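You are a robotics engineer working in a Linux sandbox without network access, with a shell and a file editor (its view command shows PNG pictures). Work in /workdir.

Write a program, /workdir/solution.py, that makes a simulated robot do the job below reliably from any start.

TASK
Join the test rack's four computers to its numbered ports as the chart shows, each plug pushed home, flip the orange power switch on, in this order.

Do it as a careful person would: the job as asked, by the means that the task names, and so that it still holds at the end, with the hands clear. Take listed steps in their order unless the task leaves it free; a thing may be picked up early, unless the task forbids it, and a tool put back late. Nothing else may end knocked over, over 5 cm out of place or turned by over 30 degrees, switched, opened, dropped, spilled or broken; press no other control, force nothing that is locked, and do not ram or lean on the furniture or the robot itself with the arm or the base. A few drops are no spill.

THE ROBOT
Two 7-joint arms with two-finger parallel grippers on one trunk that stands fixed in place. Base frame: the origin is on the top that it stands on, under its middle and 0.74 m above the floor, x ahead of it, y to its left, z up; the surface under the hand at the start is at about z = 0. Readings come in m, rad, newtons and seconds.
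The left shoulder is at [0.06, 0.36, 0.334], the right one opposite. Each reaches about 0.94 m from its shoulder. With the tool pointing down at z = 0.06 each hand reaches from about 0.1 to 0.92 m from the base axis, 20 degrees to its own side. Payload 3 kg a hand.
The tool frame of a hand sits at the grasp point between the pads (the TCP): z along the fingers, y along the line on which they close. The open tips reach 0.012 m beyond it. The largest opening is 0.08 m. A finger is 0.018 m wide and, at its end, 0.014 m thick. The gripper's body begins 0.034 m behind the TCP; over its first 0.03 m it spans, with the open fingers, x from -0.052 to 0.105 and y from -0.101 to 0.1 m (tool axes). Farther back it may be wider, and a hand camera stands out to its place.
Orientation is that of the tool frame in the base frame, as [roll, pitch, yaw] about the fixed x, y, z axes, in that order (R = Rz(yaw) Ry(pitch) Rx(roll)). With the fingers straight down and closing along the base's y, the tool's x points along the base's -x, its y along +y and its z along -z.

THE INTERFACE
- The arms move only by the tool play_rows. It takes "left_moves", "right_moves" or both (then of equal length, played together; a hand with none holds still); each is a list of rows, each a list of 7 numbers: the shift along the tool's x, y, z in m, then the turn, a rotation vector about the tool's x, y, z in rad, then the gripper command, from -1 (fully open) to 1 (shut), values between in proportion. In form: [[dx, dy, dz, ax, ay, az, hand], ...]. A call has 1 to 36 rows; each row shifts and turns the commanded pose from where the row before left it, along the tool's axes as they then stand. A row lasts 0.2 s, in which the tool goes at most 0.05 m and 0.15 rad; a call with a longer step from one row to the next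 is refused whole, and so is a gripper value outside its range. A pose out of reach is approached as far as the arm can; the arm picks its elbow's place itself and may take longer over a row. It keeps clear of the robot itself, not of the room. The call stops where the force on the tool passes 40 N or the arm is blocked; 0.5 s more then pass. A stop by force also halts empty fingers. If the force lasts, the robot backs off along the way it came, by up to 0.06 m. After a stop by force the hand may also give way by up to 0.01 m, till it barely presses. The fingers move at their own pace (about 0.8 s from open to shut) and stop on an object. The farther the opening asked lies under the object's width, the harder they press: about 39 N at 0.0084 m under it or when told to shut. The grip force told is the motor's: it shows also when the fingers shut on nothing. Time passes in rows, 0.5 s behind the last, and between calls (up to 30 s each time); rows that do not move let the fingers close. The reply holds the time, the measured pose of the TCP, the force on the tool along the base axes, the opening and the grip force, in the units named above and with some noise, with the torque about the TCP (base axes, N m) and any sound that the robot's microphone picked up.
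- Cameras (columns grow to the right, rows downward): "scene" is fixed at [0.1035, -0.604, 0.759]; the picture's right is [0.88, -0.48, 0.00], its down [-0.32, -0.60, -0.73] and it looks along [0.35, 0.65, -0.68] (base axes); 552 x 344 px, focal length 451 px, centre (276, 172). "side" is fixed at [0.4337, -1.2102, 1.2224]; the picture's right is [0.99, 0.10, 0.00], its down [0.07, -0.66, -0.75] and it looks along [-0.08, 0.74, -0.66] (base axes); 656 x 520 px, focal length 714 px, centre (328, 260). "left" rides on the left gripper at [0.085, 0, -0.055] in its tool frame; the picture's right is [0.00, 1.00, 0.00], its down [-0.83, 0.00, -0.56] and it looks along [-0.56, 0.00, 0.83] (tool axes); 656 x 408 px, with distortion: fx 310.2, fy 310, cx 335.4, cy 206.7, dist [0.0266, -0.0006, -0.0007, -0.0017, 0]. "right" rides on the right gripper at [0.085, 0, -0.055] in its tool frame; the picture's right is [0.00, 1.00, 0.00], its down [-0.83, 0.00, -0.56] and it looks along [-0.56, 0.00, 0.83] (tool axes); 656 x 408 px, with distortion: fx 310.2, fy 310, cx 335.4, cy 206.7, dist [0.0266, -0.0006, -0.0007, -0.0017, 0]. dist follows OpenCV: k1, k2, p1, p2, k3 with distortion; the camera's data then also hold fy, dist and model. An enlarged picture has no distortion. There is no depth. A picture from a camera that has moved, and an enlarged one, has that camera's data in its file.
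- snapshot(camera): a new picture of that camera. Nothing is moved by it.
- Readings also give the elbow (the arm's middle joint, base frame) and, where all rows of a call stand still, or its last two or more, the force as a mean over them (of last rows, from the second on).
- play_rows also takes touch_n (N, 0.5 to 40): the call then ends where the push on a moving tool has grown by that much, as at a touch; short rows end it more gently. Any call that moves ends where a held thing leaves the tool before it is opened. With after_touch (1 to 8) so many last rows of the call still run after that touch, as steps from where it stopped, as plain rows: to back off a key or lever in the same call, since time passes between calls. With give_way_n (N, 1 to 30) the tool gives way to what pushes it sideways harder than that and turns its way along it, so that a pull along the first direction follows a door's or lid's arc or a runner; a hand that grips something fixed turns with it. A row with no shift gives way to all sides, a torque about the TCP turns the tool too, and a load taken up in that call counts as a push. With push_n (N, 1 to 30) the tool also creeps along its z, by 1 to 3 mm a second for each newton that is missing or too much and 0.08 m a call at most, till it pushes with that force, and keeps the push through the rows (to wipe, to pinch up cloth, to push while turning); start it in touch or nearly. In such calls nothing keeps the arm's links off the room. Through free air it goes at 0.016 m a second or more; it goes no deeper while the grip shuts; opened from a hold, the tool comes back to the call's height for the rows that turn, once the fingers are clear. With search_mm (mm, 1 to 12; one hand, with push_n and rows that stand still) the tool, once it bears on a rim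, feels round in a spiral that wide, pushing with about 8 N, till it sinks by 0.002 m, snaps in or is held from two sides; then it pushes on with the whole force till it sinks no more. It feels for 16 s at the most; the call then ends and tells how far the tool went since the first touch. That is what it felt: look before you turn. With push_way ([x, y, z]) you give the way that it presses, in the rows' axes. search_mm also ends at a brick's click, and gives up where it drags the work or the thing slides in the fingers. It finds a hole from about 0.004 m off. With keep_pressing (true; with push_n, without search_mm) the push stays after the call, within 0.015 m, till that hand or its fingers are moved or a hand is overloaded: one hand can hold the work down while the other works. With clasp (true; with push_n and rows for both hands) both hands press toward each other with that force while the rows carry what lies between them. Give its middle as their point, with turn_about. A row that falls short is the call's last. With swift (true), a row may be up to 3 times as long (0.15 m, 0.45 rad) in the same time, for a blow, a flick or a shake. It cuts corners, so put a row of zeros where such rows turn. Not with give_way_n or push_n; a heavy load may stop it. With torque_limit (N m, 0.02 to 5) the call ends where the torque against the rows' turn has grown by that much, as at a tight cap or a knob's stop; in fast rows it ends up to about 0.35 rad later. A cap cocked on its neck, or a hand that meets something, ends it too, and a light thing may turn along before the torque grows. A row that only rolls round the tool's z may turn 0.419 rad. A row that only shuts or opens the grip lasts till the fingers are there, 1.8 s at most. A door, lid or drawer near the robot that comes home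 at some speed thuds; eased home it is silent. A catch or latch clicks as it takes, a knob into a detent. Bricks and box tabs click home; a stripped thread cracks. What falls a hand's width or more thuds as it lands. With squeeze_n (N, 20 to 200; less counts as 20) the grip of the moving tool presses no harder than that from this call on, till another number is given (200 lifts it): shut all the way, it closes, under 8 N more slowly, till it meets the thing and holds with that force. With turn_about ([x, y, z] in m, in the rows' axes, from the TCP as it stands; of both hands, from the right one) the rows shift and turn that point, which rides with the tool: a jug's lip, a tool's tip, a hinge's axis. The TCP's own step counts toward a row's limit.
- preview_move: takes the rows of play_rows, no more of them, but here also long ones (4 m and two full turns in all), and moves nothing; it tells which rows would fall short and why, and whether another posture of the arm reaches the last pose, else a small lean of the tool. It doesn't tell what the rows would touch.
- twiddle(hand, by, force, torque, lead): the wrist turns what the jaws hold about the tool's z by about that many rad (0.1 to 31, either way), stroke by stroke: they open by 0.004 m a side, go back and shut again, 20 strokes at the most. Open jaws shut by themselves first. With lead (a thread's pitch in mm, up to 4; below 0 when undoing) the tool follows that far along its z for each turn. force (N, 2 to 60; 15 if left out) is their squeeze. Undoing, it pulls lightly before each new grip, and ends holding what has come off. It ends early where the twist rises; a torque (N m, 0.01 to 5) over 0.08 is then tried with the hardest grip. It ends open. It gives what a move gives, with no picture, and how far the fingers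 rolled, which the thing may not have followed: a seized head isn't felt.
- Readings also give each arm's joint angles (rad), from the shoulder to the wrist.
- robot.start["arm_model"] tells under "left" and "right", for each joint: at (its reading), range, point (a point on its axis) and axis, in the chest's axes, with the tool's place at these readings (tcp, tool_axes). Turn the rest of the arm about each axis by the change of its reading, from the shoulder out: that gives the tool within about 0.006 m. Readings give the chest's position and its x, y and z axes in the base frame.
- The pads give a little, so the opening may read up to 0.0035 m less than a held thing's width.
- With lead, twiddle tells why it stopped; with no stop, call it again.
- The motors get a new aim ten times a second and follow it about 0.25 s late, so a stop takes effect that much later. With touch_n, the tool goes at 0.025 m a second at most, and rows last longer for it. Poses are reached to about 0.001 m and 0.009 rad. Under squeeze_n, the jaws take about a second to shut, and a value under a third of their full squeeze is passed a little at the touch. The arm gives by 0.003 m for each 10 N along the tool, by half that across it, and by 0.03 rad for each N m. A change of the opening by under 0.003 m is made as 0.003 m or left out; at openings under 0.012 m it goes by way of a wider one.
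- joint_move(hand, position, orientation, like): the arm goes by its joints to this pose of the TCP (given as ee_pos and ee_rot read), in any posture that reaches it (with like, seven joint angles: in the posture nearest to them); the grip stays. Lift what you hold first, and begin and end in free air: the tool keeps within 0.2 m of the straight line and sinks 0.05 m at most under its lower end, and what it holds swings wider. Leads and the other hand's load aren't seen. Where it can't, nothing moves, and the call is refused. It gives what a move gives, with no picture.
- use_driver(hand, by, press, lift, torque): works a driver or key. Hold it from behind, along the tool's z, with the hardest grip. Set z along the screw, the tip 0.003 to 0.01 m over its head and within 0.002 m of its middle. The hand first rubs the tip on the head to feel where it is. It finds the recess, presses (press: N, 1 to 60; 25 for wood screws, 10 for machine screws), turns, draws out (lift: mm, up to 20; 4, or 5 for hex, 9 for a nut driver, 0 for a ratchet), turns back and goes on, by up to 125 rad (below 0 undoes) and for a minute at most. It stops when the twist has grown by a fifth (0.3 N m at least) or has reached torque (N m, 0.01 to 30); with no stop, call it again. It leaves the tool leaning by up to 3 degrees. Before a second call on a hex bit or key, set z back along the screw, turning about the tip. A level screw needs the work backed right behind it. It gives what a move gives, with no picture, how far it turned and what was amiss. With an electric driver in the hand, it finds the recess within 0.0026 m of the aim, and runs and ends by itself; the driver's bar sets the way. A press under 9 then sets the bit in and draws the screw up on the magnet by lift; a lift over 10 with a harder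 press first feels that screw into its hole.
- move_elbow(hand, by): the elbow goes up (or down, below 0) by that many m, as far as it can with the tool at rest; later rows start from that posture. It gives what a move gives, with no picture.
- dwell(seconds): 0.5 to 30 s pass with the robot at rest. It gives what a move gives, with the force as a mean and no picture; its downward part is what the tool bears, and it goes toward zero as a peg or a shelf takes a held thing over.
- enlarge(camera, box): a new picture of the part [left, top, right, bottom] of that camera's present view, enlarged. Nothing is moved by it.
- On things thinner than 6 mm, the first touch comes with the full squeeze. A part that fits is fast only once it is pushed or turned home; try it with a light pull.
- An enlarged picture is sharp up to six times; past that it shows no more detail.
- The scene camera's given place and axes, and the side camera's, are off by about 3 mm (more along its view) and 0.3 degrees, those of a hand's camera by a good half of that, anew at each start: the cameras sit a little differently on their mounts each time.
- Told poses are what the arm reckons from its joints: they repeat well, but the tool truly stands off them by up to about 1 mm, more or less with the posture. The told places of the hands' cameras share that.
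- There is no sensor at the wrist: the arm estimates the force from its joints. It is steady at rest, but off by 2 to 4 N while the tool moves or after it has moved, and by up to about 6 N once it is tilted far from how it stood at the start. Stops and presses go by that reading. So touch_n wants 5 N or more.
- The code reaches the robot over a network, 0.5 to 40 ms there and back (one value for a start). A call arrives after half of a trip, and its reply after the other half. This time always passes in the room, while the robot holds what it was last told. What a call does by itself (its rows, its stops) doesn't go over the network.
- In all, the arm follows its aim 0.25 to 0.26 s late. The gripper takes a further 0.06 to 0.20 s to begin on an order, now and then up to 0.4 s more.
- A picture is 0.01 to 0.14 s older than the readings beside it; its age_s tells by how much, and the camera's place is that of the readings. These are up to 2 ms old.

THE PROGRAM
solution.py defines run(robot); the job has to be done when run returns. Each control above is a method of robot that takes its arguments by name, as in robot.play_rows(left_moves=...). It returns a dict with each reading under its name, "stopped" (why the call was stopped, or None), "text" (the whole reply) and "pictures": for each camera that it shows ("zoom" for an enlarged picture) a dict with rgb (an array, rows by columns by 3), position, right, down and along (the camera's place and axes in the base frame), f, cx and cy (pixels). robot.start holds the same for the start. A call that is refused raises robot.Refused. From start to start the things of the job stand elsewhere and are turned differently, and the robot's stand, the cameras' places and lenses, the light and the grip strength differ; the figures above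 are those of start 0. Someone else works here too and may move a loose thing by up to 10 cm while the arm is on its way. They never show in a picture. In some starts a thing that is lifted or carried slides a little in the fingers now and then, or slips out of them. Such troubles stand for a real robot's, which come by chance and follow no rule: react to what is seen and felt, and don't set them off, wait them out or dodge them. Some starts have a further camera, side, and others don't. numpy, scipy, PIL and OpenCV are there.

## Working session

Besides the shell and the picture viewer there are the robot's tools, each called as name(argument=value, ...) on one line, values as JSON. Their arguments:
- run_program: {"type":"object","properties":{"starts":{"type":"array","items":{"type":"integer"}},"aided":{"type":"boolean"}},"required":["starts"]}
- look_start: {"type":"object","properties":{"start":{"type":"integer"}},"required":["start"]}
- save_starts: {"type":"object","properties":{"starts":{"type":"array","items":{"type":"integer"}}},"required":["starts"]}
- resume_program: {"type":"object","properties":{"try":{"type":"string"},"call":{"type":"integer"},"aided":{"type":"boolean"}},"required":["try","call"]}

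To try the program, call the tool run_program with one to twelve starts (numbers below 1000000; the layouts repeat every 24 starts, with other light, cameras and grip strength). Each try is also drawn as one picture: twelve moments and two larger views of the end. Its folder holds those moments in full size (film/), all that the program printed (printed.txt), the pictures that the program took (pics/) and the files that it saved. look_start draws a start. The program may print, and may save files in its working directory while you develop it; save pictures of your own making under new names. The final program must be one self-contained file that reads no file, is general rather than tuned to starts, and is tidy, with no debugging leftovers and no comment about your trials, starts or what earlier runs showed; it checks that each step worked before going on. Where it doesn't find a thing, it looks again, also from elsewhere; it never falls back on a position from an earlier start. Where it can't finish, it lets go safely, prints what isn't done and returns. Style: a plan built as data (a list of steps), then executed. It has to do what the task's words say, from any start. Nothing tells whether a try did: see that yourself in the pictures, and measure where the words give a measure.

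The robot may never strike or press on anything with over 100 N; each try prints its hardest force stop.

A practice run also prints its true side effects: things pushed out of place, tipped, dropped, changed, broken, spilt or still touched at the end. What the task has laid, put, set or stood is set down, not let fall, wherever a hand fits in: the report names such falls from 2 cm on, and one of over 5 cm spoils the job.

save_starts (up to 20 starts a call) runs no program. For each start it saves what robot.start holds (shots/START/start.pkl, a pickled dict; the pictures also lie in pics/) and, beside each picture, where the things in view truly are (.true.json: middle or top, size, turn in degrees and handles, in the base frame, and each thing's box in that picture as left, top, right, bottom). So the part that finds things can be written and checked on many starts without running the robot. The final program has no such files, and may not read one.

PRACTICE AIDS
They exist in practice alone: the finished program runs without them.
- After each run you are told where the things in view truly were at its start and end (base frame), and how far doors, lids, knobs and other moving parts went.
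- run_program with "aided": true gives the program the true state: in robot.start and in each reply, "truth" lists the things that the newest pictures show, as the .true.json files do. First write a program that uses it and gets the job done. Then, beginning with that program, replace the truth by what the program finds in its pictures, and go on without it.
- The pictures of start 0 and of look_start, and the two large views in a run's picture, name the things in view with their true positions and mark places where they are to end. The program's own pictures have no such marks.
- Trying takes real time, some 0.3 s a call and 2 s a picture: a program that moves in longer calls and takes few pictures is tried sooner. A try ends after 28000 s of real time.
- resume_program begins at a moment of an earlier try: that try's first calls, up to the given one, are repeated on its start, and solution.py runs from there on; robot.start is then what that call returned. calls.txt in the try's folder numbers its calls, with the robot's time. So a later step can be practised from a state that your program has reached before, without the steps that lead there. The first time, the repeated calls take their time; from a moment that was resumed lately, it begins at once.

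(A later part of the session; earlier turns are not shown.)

View /workdir/tmp/m.png

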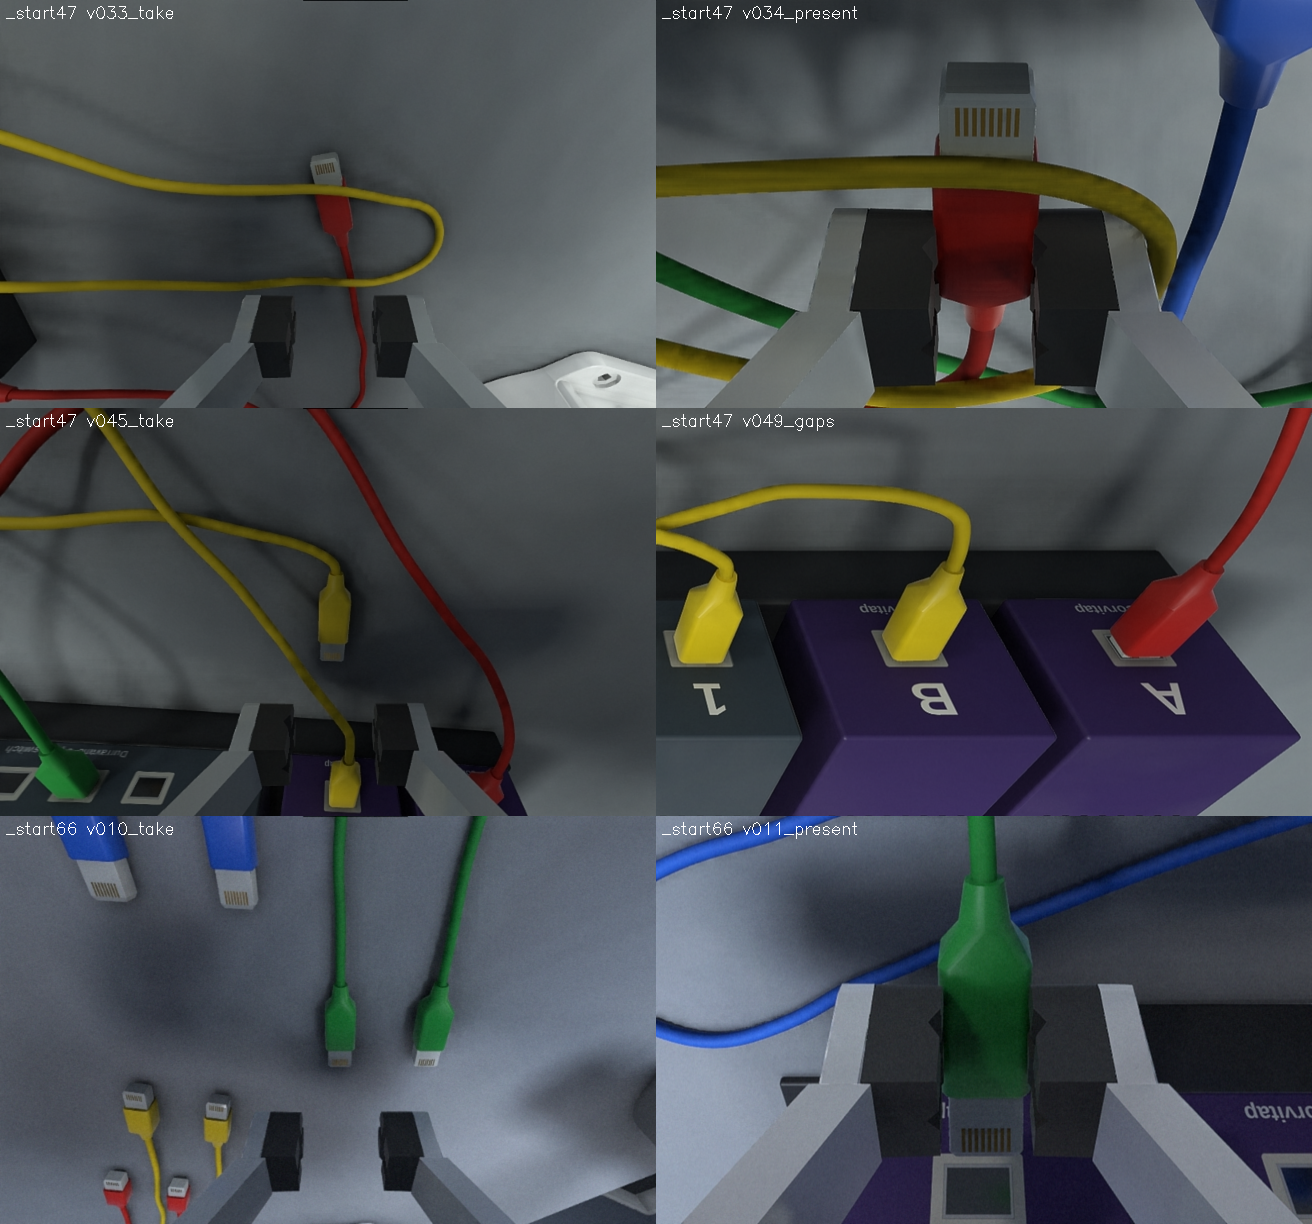

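```bash
cd /workdir; ls; wc -l src/*; cat src/a_head.py src/b_arm.py
```

```text
dev
pics
runs
shots
solution.py
src
start0
tmp
  118 src/a_head.py
  246 src/b_arm.py
  112 src/c_view.py
  159 src/d_rack.py
  203 src/e_plug.py
  108 src/f_room.py
  149 src/f_tidy.py
  542 src/g_job.py
 1637 total
"""Patch a test rack's computers to its ports as the chart shows, then switch it on."""
import re
from dataclasses import dataclass, field, replace
from functools import lru_cache
from itertools import combinations, product

import cv2
import numpy as np
from scipy.optimize import least_squares, linear_sum_assignment, minimize
from scipy.spatial.transform import Rotation

UP = np.array([0.0, 0.0, 1.0])
NOWHERE = np.full((1, 3), 10.0)

# The rack: jacks along its face (left is positive), their height and their frame.
JACK_SIDEWAYS = np.array([215, 146, 80, 48, 16, -16, -48, -80, -146, -215]) * 1e-3
COMPUTER_JACKS = (0, 1, 8, 9)
PORT_JACKS = (2, 3, 4, 5, 6, 7)
JACK_HEIGHT = 0.048
FRAME_OUTER = (0.0095, 0.0075)
FRAME_INNER = (0.0063, 0.0043)
LABEL_HEIGHT = 0.069
RACK_TOP = 0.084
SWITCH_TOP = 0.095
SWITCH_MIDWAY = 0.03

# The leads: their colours, how far apart their ends may be, how far a plugged-in one stands out,
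# and the arc on which a plug swings when it is pushed sideways.
LEAD_HUES = {"red": 0, "yellow": 48, "green": 128, "blue": 222}
LEAD_SPAN = 0.33
LOOP_REACH = 0.235
SWING_RADIUS = 0.17

# A plug, measured from its middle: nose ahead, boot, taper and cable behind.
NOSE_TIP = 0.0235
BOOT_FRONT = 0.0105
BOOT_REAR = -0.0105
TAPER_END = -0.0175
PLUG_TAIL = -0.0235
PLUG_WIDTH = 0.014
PLUG_HEIGHT = 0.012
CONTACTS = np.array([0.0197, 0, 0.004])
CONTACT_PITCH = 0.00102
CONTACT_LENGTH = 0.0043

# The hand, in tool axes.
FINGER_HALF_WIDTH = 0.009
FINGER_THICKNESS = 0.0145
FINGER_TIP = 0.012
HAND_BODY = np.array([[x, y, -0.035] for x in (-0.018, 0.018) for y in np.linspace(-0.101, 0.101, 13)]
                     + [[x, y, -0.065] for x in (-0.029, 0.029) for y in (-0.102, 0.102)]
                     + [[-0.052, y, z] for y in (-0.032, 0.032) for z in (-0.047, -0.06)]
                     + [[x, y, z] for x, z in ((0.075, -0.047), (0.105, -0.062)) for y in (-0.016, 0.016)])

# Ways of working.
CARRY_HEIGHT = 0.074
STAND_OFF = 0.062
SEATED_DEPTH = 0.0125
HOME_GAP = 0.003
WORK_DEPTHS = (-0.255, -0.115)
PLUG_GAP = 0.004
FLAT_WIDTHS = (0.012, 0.0142)
HARDEST_WAY = 12
ATTEMPTS = 5


class Trouble(Exception):
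    """A step did not go as planned; the caller may try another way."""


SETBACKS = (Trouble, ArithmeticError, LookupError, ValueError, cv2.error)


def turn(vector):
    return cv2.Rodrigues(np.asarray(vector, float))[0]


def turn_between(first, second):
    """Rotation vector, in base axes, that takes one orientation to another."""
    return Rotation.from_matrix(second @ first.T).as_rotvec()


def tool_axes(heading, tilt=0.0, roll=0.0):
    """Fingers down, camera behind; tilt leans the fingers ahead, roll lifts the left side."""
    return turn([0, 0, heading]) @ turn([roll, 0, 0]) @ turn([0, -tilt, 0]) @ np.diag([-1.0, 1, -1])


@lru_cache
def finger_points(opening):
    """Points round both fingers, at their tips and further up, in tool axes."""
    return np.array([[x, side * (opening / 2 + share * out), z]
                     for x in (-FINGER_HALF_WIDTH, FINGER_HALF_WIDTH) for side in (1, -1) for share in (0, 0.5, 1)
                     for out, z in ((FINGER_THICKNESS, FINGER_TIP), (FINGER_THICKNESS, 0), (0.026, -0.03))])


def level(angle):
    return np.array([np.cos(angle), np.sin(angle), 0.0])


def raised(place):
    return np.r_[place[:2], CARRY_HEIGHT]


def level_gap(points, place):
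    """Least distance, seen from above, of these points from a place."""
    return np.linalg.norm(np.asarray(points)[:, :2] - place[:2], axis=1).min()


def wrapped(angle):
    return (angle + np.pi) % (2 * np.pi) - np.pi


def peak_offset(before, peak, after):
    """Place of a sampled maximum between its neighbours."""
    bend = before - 2 * peak + after
    return 0.5 * (before - after) / bend if bend < 0 else 0.0


class Linkage:
    """Kinematics of one arm, and the choice of a roomy posture for a pose."""

    def __init__(self, start, side):
        model = start["arm_model"][side]
        chest, origin = np.array(start["chest axes"]).T, np.array(start["chest position"])
        self.rest = np.array(model["at"])
        self.axes = np.array(model["axis"]) @ chest.T
        self.axes /= np.linalg.norm(self.axes, axis=1)[:, None]
        self.points = np.array(model["point"]) @ chest.T + origin
        self.tcp = chest @ model["tcp"] + origin
        self.tool = Rotation.from_matrix(chest @ np.array(model["tool_axes"]).T).as_matrix()
        self.low, self.high = np.array(model["range"]).T
        self.sign = 1 if side == "left" else -1
        self.shoulder = self.points[0]
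        self.known, self.refused = {}, []

    def forward(self, joints):
        """Place and axes of the tool, the Jacobian, and a point on each joint."""
        axes, points = np.empty((7, 3)), np.empty((7, 3))
        spin, shift = np.eye(3), np.zeros(3)
        for i in range(7):
            axes[i], points[i] = spin @ self.axes[i], spin @ self.points[i] + shift
            spin = spin @ turn(self.axes[i] * (joints[i] - self.rest[i]))
            shift = points[i] - spin @ self.points[i]
        place = spin @ self.tcp + shift
        jacobian = np.vstack([np.cross(axes, place - points).T, 0.3 * axes.T])
        return place, spin @ self.tool, jacobian, points

    def solve(self, joints, place, axes=None, fixed=None):
        """Nearby joints that reach a place, and an orientation if one is given; or None."""
        for _ in range(20):
            now, now_axes, jacobian, _ = self.forward(joints)
            error = np.r_[place - now, np.zeros(3) if axes is None else 0.3 * turn_between(now_axes, axes)]
            if axes is None:
                jacobian[3:] *= 0.003
            if np.linalg.norm(error) < 3e-4:
                return joints
            if fixed is not None:
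                jacobian[:, fixed] = 0
            step = jacobian.T @ np.linalg.solve(jacobian @ jacobian.T + 1e-5 * np.eye(6), error)
            joints = np.clip(joints + step * min(1, 0.5 / abs(step).max()), self.low, self.high)
        return None

    def awkwardness(self, joints):
        """Grows near joint ends, singular, stretched and refused postures, the mast, the bases and the sides."""
        place, axes, jacobian, points = self.forward(joints)
        margin = np.minimum(joints - self.low, self.high - joints)
        share = np.linspace(0, 1, 6)[:, None]
        links = np.vstack([points[3] + share * (points[4] - points[3]), points[2], points[6]])
        hand = place + HAND_BODY @ axes.T
        mast, own, other = np.zeros(2), self.shoulder[:2], self.shoulder[:2] * [1, -1]
        crowding = np.maximum(0, [max(0.16 - level_gap(links, mast), 0.08 - level_gap(hand, mast)),
                                  4 * (0.128 - min(level_gap(hand, own), level_gap(hand, other))),
                                  0.2 - level_gap(links[4:6], own), 3 * (0.225 - level_gap(links[4:6], other)),
                                  (self.sign * links[:, 1]).max() - abs(own[1]) - 0.03, 0.25 * (1.25 - joints[3])])
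        return (np.sum(0.05 / (margin + 0.01)) + 0.3 * joints[4] ** 2 + 0.3 * joints[2] ** 2
                + 0.004 / np.linalg.svd(jacobian, compute_uv=False)[-1] + 1000 * crowding @ crowding
                + sum(4 * np.exp(-4 * np.sum((joints - other)[:6] ** 2)) for other in self.refused))

    def avoid(self, joints):
        self.known, self.refused = {}, [*self.refused, joints]

    def postures(self, place, axes):
        """(cost, joints) of the postures that reach a pose."""
        reach, heading = np.arctan2(*(place - self.shoulder)[1::-1]), np.arctan2(-axes[1, 0], -axes[0, 0])
        found = []
        for wrist in np.linspace(-1.2, 1.2, 9):
            last = wrapped(self.sign * (heading - reach) - wrist + 0.8) - 0.8
            seed = np.clip([-self.sign * reach, 0.3, 0, 2.5, wrist, 0.3, last], self.low, self.high)
            found.append(self.solve(seed, place, axes, fixed=4))
        return [(self.awkwardness(joints), joints) for joints in found if joints is not None]

    def approaches(self, place, axes, back=0.0):
        """(cost, joints) of the postures over a pose, and so far back, from which the tool can go down to it."""
        key = tuple(np.r_[place, axes.ravel()].round(4))
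            ways = [(cost, joints, self.solve(joints, place, axes, fixed=4))
                    for cost, joints in self.postures(raised(place - back), axes)]
            self.known[key] = [(max(cost, self.awkwardness(low)), over) for cost, over, low in ways if low is not None]

    def chain(self, first, last, limit):
        """Cost and postures of the easiest way between two poses that turns the hand the short way round."""
        ways = [(cost + later + 0.1 * np.sum((end - start) ** 2), (start, end))
                for cost, start in self.approaches(*first) if cost < limit for later, end in self.approaches(*last)
                if abs((end - start) @ [1, 0, 1, 0, -1, 0, -1]) < 3.4]
        return min(ways, key=lambda way: way[0], default=(np.inf, None))


class Arm:
    """Moves and pictures of one hand; keeps track of the pose that it was last told."""

    def __init__(self, robot, readings, side):
        self.robot, self.readings, self.side = robot, readings, side
        self.linkage = Linkage(robot.start, side)
        self.grip, self.latched, self.camera = -1.0, False, None
        self.aim_at_present_pose()

    @property
    def place(self):
        return np.array(self.readings[self.side + "_ee_pos"])

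    @property
    def axes(self):
        return Rotation.from_euler("xyz", self.readings[self.side + "_ee_rot"]).as_matrix()

    @property
    def joints(self):
        return np.array(self.readings[self.side + "_joint angles"])

    @property
    def force(self):
        return np.array(self.readings[self.side + "_contact_force"])

    @property
    def opening(self):
        return self.readings[self.side + "_width"]

    def aim_at_present_pose(self):
        self.aim, self.aim_axes = self.place, self.axes

    def call(self, control, **arguments):
        try:
            reply = getattr(self.robot, control)(**arguments)
        except self.robot.Refused as refusal:
            raise Trouble(f"{control} was refused: {refusal}") from None
        self.readings.update(reply)
        for sound in re.findall(r"\b(snap|pop)\b", reply["text"]):
            self.latched = sound == "snap"
        return reply

    def play(self, rows, **options):
        reply = self.call("play_rows", **{self.side + "_moves": rows}, **options)
        pressed = "push_n" in options
        short = "out of reach" in reply["text"] and not pressed and np.linalg.norm(self.aim - self.place) > 0.003
        if reply["stopped"] or short or pressed:
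            self.aim_at_present_pose()
        if short:
            raise Trouble("a move fell short")
        return reply

    def line(self, place, axes=None, step=0.02, **options):
        """Straight move of the tool; returns the reply."""
        axes = self.aim_axes if axes is None else axes
        shift, spin = place - self.aim, self.aim_axes.T @ turn_between(self.aim_axes, axes)
        count = int(np.ceil(max(np.linalg.norm(shift) / step, np.linalg.norm(spin) / 0.08, 1)))
        count = min(count, 36)
        rows = [[*((self.aim_axes @ turn(spin * i / count)).T @ shift / count).tolist(),
                 *(spin / count).tolist(), self.grip] for i in range(count)]
        self.aim, self.aim_axes = np.array(place), axes
        return self.play(rows, **options)

    def lower(self, place, axes=None):
        """Go down gently, but no further than to a touch; tells whether the tool got there."""
        self.line(place, axes, step=0.004, touch_n=7)
        return self.place[2] < place[2] + 0.003

    def rest(self, rows=1, **options):
        return self.play([[0.0] * 6 + [self.grip]] * rows, **options)

    def set_opening(self, width):
        grip = float(1 - width / 0.04)
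        if grip != self.grip:
            self.grip = grip
            self.rest()

    def travel(self, place, axes, room, slack=0.12, like=None):
        """Move by the joints into a roomy posture, the hand clear of the room and near the straight way."""
        near, weight = (self.joints, 0.05) if like is None else (like, 1.0)
        options = sorted(self.linkage.postures(place, axes),
                         key=lambda item: item[0] + weight * np.sum((item[1] - near) ** 2))
        for _, joints in options[:6]:
            stations = self.stations(self.joints, joints, room, slack)
            if stations is None:
                continue
            goals = [self.linkage.forward(station)[:2] for station in stations[:-1]] + [(place, axes)]
            try:
                stopped = any(self.joint_move(station, *goal)["stopped"] for station, goal in zip(stations, goals))
            except Trouble:
                continue
            if stopped:
                self.aim_at_present_pose()
                raise Trouble("the arm was stopped on its way")
            return
        raise Trouble("the arm finds no way to that pose")

    def joint_move(self, joints, place, axes):
        try:
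            reply = self.call("joint_move", hand=self.side, position=place.tolist(), like=joints.tolist(),
                              orientation=Rotation.from_matrix(axes).as_euler("xyz").tolist())
        except Trouble:
            self.linkage.avoid(joints)
            raise
        self.aim, self.aim_axes = np.array(place), axes
        return reply

    def stations(self, first, last, room, slack, depth=0):
        """Postures between which plain joint moves are safe; None if none are found."""
        shares = np.linspace(0, 1, 9 + 2 * int(4 * abs(last - first).max()))[:, None]
        way = first + shares * (last - first)
        poses = [self.linkage.forward(joints)[:2] for joints in way]
        places = np.array([place for place, _ in poses])
        clear, low = np.transpose([(room.clearance(*pose, self.opening), pose[0][2]) for pose in poses])
        crowded = np.array([self.linkage.awkwardness(joints) for joints in way])
        straight = places[0] + shares * (places[-1] - places[0])
        if (clear.min() > min(0.012, clear[0] - 0.002, clear[-1] - 0.002)
                and low.min() > min(low[0], low[-1]) - slack / 4
                and crowded.max() < max(crowded[0], crowded[-1]) + 1.5
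                and np.linalg.norm(places - straight, axis=1).max() < slack):
            return [last]
        if depth == 4:
            return None
        half = len(way) // 2
        place = straight[half] + UP * min(slack / 4, 0.1 * abs(last - first).max())
        axes = turn(turn_between(poses[0][1], poses[-1][1]) / 2) @ poses[0][1]
        middles = [self.linkage.solve(way[half], place, wanted) for wanted in (axes, None)]
        for middle in sorted((joints for joints in middles if joints is not None), key=self.linkage.awkwardness):
            before = self.stations(first, middle, room, slack, depth + 1)
            after = before and self.stations(middle, last, room, slack, depth + 1)
            if after:
                return before + after
        return None

    def snapshot(self):
        return self.call("snapshot", camera=self.side)["pictures"][self.side]

    def calibrate(self):
        self.camera = Camera(self.snapshot(), self.place, self.axes, self.opening)

    def view(self, picture=None):
        return self.camera.view(self.place, self.axes, picture)

    def look(self):
        return self.view(self.snapshot())

    def look_closer(self, point, width):
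        """Enlarged picture, so many pixels wide, round a point of the room."""
        whole = self.view()
        size = np.array(whole.rgb.shape[1::-1])
        half = size * width / size[0] / 2
        middle = np.clip(whole.pixels(point), half, size - half)
        box = [int(edge) for edge in (*(middle - half), *(middle + half))]
        return self.view(self.call("enlarge", camera=self.side, box=box)["pictures"]["zoom"])
```

```bash
cd /workdir; cat src/c_view.py src/d_rack.py
```

```text
class View:
    """A picture and the camera that took it."""

    def __init__(self, picture, place, axes):
        self.rgb, self.place, self.axes = picture["rgb"], place, axes
        self.focal = np.array([picture["f"], picture.get("fy", picture["f"])])
        self.centre = np.array([picture["cx"], picture["cy"]]) - 0.5
        self.distortion = np.array(picture.get("dist", np.zeros(5)), float)

    def pixels(self, points):
        local = (np.asarray(points) - self.place) @ self.axes.T
        depth = np.maximum(local[..., 2], 1e-4)
        x, y = np.clip(local[..., 0] / depth, -3, 3), np.clip(local[..., 1] / depth, -3, 3)
        k1, k2, p1, p2, k3 = self.distortion
        square = x * x + y * y
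        radial = 1 + square * (k1 + square * (k2 + square * k3))
        bent = np.stack([x * radial + 2 * p1 * x * y + p2 * (square + 2 * x * x),
                         y * radial + 2 * p2 * x * y + p1 * (square + 2 * y * y)], -1)
        return bent * self.focal + self.centre

    def ray(self, pixel):
        flat = ((np.asarray(pixel, float) - self.centre) / self.focal).reshape(1, 1, 2)
        return np.r_[cv2.undistortPoints(flat, np.eye(3), self.distortion).ravel(), 1] @ self.axes

    def on_plane(self, direction, point, normal):
        return self.place + direction * ((point - self.place) @ normal) / (direction @ normal)

    def shows(self, points, border=0):
        pixels = self.pixels(points)
        size = np.array(self.rgb.shape[1::-1]) - 1
        return np.all((pixels >= border) & (pixels <= size - border), axis=-1)

    def sample(self, image, points):
        return sample(image, self.pixels(points))

    def flatten(self, image, middle, across, down, size, scale):
        """The image as it lies on a plane of the room: size in pixels, scale in m a pixel."""
        columns, rows = [(np.arange(n) - (n - 1) / 2) * scale for n in size]
        return self.sample(image, middle + columns[None, :, None] * across + rows[:, None, None] * down)


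def sample(image, pixels):
    where = np.atleast_2d(pixels[..., 0]).astype(np.float32), np.atleast_2d(pixels[..., 1]).astype(np.float32)
    return cv2.remap(image, *where, cv2.INTER_LINEAR).reshape(pixels.shape[:-1] + image.shape[2:])


def log_brightness(rgb, blur=0.7):
    return cv2.GaussianBlur(np.log(rgb.astype(np.float32).mean(2) + 8), (0, 0), blur)


def best_match(scores):
    """Highest score of a map and its (column, row), between pixels; None on the map's rim."""
    _, best, _, (column, row) = cv2.minMaxLoc(scores)
    if not (0 < column < scores.shape[1] - 1 and 0 < row < scores.shape[0] - 1):
        return best, None
    return best, np.array([column + peak_offset(*scores[row, column - 1:column + 2]),
                           row + peak_offset(*scores[row - 1:row + 2, column])])


# Edges of a dark finger pad: tool x, distance out from its gripping face, tool z; in mm.
PAD_EDGES = np.array([[[8.8, -1.1, 9.7], [8.8, 9.0, 9.8]], [[8.8, 9.0, 9.8], [8.8, 9.3, -5.5]],
                      [[8.8, 8.0, -5.7], [-8.8, 8.3, -5.4]], [[-8.8, 8.3, -5.4], [-8.8, 0, -5.2]],
                      [[-8.8, 0, -5.2], [-8.8, 0, 1.3]]]) * 1e-3


class Camera:
    """A hand's camera. Its told place on the hand is corrected by what it sees of known things."""

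    def __init__(self, picture, place, axes, opening):
        self.picture, self.change, self.pads = picture, np.zeros(6), None
        self.told_place = axes.T @ (picture["position"] - place)
        self.told_axes = np.array([picture[key] for key in ("right", "down", "along")]) @ axes
        self.opening = opening
        for _ in range(3):
            self.pads = self.spot_pads()
            self.adjust()

    def view(self, place, axes, picture=None):
        """The view from a pose of the tool."""
        return View(picture or self.picture, place + axes @ (self.told_place + self.change[:3]),
                    turn(self.change[3:]) @ self.told_axes @ axes.T)

    def pad_outlines(self, onward=0.0):
        """Pixels along the edges of both pads."""
        share = onward + np.linspace(0.12, 0.88, 12)[:, None]
        outline = (PAD_EDGES[:, :1] + share * np.diff(PAD_EDGES, axis=1) + [0, self.opening / 2, 0]).reshape(-1, 3)
        return self.view(np.zeros(3), np.eye(3)).pixels([outline, outline * [1, -1, 1]])

    def spot_pads(self):
        """Pixels of the middles of both pads' outlines in the first picture, or None."""
        bright, seen = log_brightness(self.picture["rgb"]), []
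        shifts = np.stack(np.meshgrid(*[np.arange(-36.0, 37)] * 2), -1)
        for side, pixels, onward in zip((1, -1), self.pad_outlines(), self.pad_outlines(0.01)):
            outward = side * (onward - pixels)[:, ::-1] * [1, -1] / np.linalg.norm(onward - pixels, axis=1)[:, None]
            contrast = sum(np.tanh(2 * (sample(bright, shifts + pixel + out) - sample(bright, shifts + pixel - out)))
                           for pixel, out in zip(pixels, outward)) / len(pixels)
            score, where = best_match(contrast.astype(np.float32))
            if where is None or score < 0.25:
                return None
            seen.append(pixels.mean(0) + where + shifts[0, 0])
        return np.array(seen)

    def adjust(self, misses=lambda unknowns: [], guess=()):
        """Fit the camera's place, with further unknowns, to the pads and to further misses in pixels."""
        def all_misses(values):
            self.change = values[:6]
            pads = [] if self.pads is None else self.pad_outlines().mean(1) - self.pads
            return np.r_[self.change / np.repeat([0.003, 0.006], 3), np.ravel(pads), np.ravel(misses(values[6:]))]

        values = least_squares(all_misses, np.r_[self.change, guess], loss="soft_l1", x_scale=1e-3).x
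        self.change = values[:6]
        return values[6:]
def colour_maps(rgb):
    """For each lead's colour, how surely each pixel has it (0 to 1)."""
    image = cv2.GaussianBlur(rgb.astype(np.float32), (0, 0), 0.6)
    some = image[::4, ::4].reshape(-1, 3) + 1
    grey = some[(some.min(1) > 0.7 * some.max(1)) & (some.max(1) > 30)]
    if len(grey):
        image /= np.median(grey / grey.mean(1, keepdims=True), axis=0)
    hue, saturation, value = cv2.split(cv2.cvtColor(image, cv2.COLOR_RGB2HSV))
    maps = {}
    for name, own in LEAD_HUES.items():
        vivid = saturation * value / (value + 12) * np.clip((22 - abs((hue - own + 180) % 360 - 180)) / 6, 0, 1)
        full = np.maximum(cv2.dilate(vivid, np.ones((7, 7), np.uint8)), 0.45)
        maps[name] = np.clip((vivid / full - 0.33) / 0.45, 0, 1)
    return maps


def paleness(rgb):
    return np.sqrt(rgb.min(2).astype(np.float32))


def frame_pattern(sideways, scale):
    """How jack frames at these places look on the rack's face, at so many m a pixel."""
    size = np.array([2 * max(abs(sideways)) + 0.025, 0.019]) // scale
    across, down = [(np.arange(4 * n) - (4 * n - 1) / 2) * scale / 4 for n in size]
    across, down = abs(across[:, None] + sideways).min(1), abs(down)[:, None]
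    frames = [(across < half[0]) & (down < half[1]) for half in (FRAME_OUTER, FRAME_INNER)]
    pattern = (frames[0] & ~frames[1]).astype(np.float32)
    return cv2.GaussianBlur(cv2.resize(pattern, size.astype(int), interpolation=cv2.INTER_AREA), (0, 0), 0.8)


class Rack:
    """The rack's place: the middle of its face at table height, and its heading."""

    def __init__(self, origin, heading):
        self.origin, self.heading = origin, heading
        self.axes = turn([0, 0, heading])
        self.inward, self.left = self.axes.T[:2]

    def point(self, depth, sideways, height):
        return self.origin + np.stack(np.broadcast_arrays(depth, sideways, height), -1) @ self.axes.T

    def local(self, points):
        """Depth behind the face (below 0 in front of it), distance to the left, height."""
        return (points - self.origin) @ self.axes

    def jack(self, number):
        return self.point(0, JACK_SIDEWAYS[number], JACK_HEIGHT)

    def match(self, view, image, middle, pattern, scale, reach):
        """Score and place of the pattern on the face, within reach (across, up) of a point."""
        margin = (np.array(reach) / scale).astype(int)
        face = view.flatten(image, middle, -self.left, -UP, pattern.shape[::-1] + 2 * margin, scale)
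        score, where = best_match(cv2.matchTemplate(face, pattern, cv2.TM_CCOEFF_NORMED))
        if where is None:
            return 0.0, middle
        across, down = (where - margin) * scale
        return score, middle - across * self.left - down * UP

    def spot_jacks(self, view):
        """The pixel of each jack that shows near its expected place."""
        pale, pattern = paleness(view.rgb), frame_pattern(np.zeros(1), 2.5e-4)
        matches = {number: self.match(view, pale, self.jack(number), pattern, 2.5e-4, (0.008, 0.008))
                   for number in range(len(JACK_SIDEWAYS)) if view.shows(self.jack(number), 20)}
        return {number: view.pixels(place) for number, (score, place) in matches.items() if score > 0.55}

    def loop_area(self, jacks):
        """Points of the table over which a lead hangs once it joins these two jacks."""
        middle, half = JACK_SIDEWAYS[list(jacks)].mean(), np.ptp(JACK_SIDEWAYS[list(jacks)]) / 2 + 0.02
        angle, share = np.reshape(np.meshgrid(np.linspace(0, np.pi, 41), np.linspace(0, 1, 9)), (2, -1))
        return self.point(-LOOP_REACH * np.sin(angle), middle + share * half * np.cos(angle), 0)


def find_rack(view):
    """Search the picture for the row of ten jacks."""
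    pale, pattern, found = paleness(view.rgb), frame_pattern(JACK_SIDEWAYS, 0.0015), []
    for heading, distance in product(np.linspace(-0.15, 0.15, 11), np.arange(0.1, 0.36, 0.004)):
        rack = Rack(view.place * [1, 1, 0] + distance * level(heading), heading)
        score, middle = rack.match(view, pale, rack.point(0, 0, JACK_HEIGHT), pattern, 0.0015, (0.2, 0.004))
        found.append((score, Rack(middle * [1, 1, 0], heading)))
    score, rack = max(found, key=lambda item: item[0])
    return rack if score > 0.4 and len(rack.spot_jacks(view)) >= 6 else None


def fit_rack(rack, camera, shots):
    """Fit the rack's place and the camera's to the jacks seen from several poses of the tool."""
    def placed(unknowns):
        return Rack(np.r_[unknowns[:2], 0], unknowns[2])

    def misses(unknowns):
        return [camera.view(*pose).pixels(placed(unknowns).jack(number)) - pixel
                for pose, seen in shots for number, pixel in seen.items()]

    return placed(camera.adjust(misses, [*rack.origin[:2], rack.heading]))


def glyph(patch):
    """The pale sign nearest the middle of a dark patch, cropped and scaled for comparison."""
    rows, columns = patch.shape
    core = patch[rows // 4:-rows // 4, columns // 4:-columns // 4]
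    dark, light = np.percentile(core, [10, 95])
    _, labels, boxes, middles = cv2.connectedComponentsWithStats((patch > (dark + light) / 2).astype(np.uint8))
    signs = [n for n, (left, top, width, height, _) in enumerate(boxes)
             if n and height > rows / 5 and min(left, top, columns - left - width, rows - top - height) > 0]
    if not signs:
        raise Trouble("a label cannot be read")
    sign = min(signs, key=lambda n: np.hypot(*(middles[n] - [columns / 2, rows / 2])))
    left, top, width, height, _ = boxes[sign]
    shape = (labels[top:top + height, left:left + width] == sign).astype(np.float32)
    shape = cv2.GaussianBlur(cv2.resize(shape, (24, 32), interpolation=cv2.INTER_AREA), (0, 0), 1.2).ravel()
    shape -= shape.mean()
    return shape / (np.linalg.norm(shape) + 1e-6)


def rack_label(view, rack, number):
    middle = rack.point(0, JACK_SIDEWAYS[number], LABEL_HEIGHT)
    return glyph(view.flatten(paleness(view.rgb), middle, -rack.left, -UP, (104, 104), 2.5e-4))


def chart_lines(view, rack):
    """Pixels of the left and right end of each coloured line on the chart, the top one first."""
    lines = {}
    for name, colour in colour_maps(view.rgb).items():
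        count, labels, boxes, _ = cv2.connectedComponentsWithStats((colour > 0.5).astype(np.uint8))
        for part in sorted(range(1, count), key=lambda n: -boxes[n, 4])[:4]:
            pixels = np.argwhere(labels == part)[:, ::-1].astype(float)
            middle = pixels.mean(0)
            along, across = np.linalg.eigh(np.cov(pixels.T, bias=True))[1].T[::-1]
            spread = (pixels - middle) @ along
            ends = [middle + end * along for end in (spread.min(), spread.max())]
            if np.ptp(spread) > max(60, 40 * np.std((pixels - middle) @ across)):
                lines[name] = sorted(ends, key=lambda end: -view.ray(end) @ rack.left)
                break
    if len(lines) < len(LEAD_HUES):
        raise Trouble("the chart's lines are not all in view")
    return dict(sorted(lines.items(), key=lambda line: -view.ray(np.mean(line[1], 0))[2]))


def read_chart(view, rack, labels):
    """For each lead's colour, the jacks (computer, port) whose labels stand at its line's ends."""
    lines = chart_lines(view, rack)
    corners = np.array([[end, row] for row in range(len(lines)) for end in (0, 1)], float)
    ends = np.reshape(list(lines.values()), (-1, 2))
    mapping = cv2.findHomography(corners, ends)[0]
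    if mapping is None or abs(cv2.perspectiveTransform(corners[None], mapping)[0] - ends).max() > 6:
        raise Trouble("a part of the chart is hidden")
    tile = np.stack(np.meshgrid(np.linspace(-0.12, 0.12, 96), np.linspace(-0.45, 0.45, 96)), -1)
    pale = paleness(view.rgb)
    columns = [np.array([glyph(sample(pale, cv2.perspectiveTransform(tile + [across, row], mapping)))
                         for row in range(len(lines))]) @ np.transpose(labels) for across in (-0.115, 1.115)]
    columns.sort(key=lambda likeness: -likeness[:, COMPUTER_JACKS].max(1).sum())
    chosen = []
    for likeness, jacks in zip(columns, (COMPUTER_JACKS, PORT_JACKS)):
        rows, best = linear_sum_assignment(likeness[:, jacks], maximize=True)
        if likeness[:, jacks][rows, best].min() < 0.75:
            raise Trouble("the chart's signs are not clear")
        chosen.append([jacks[n] for n in best])
    return dict(zip(lines, zip(*chosen)))
```

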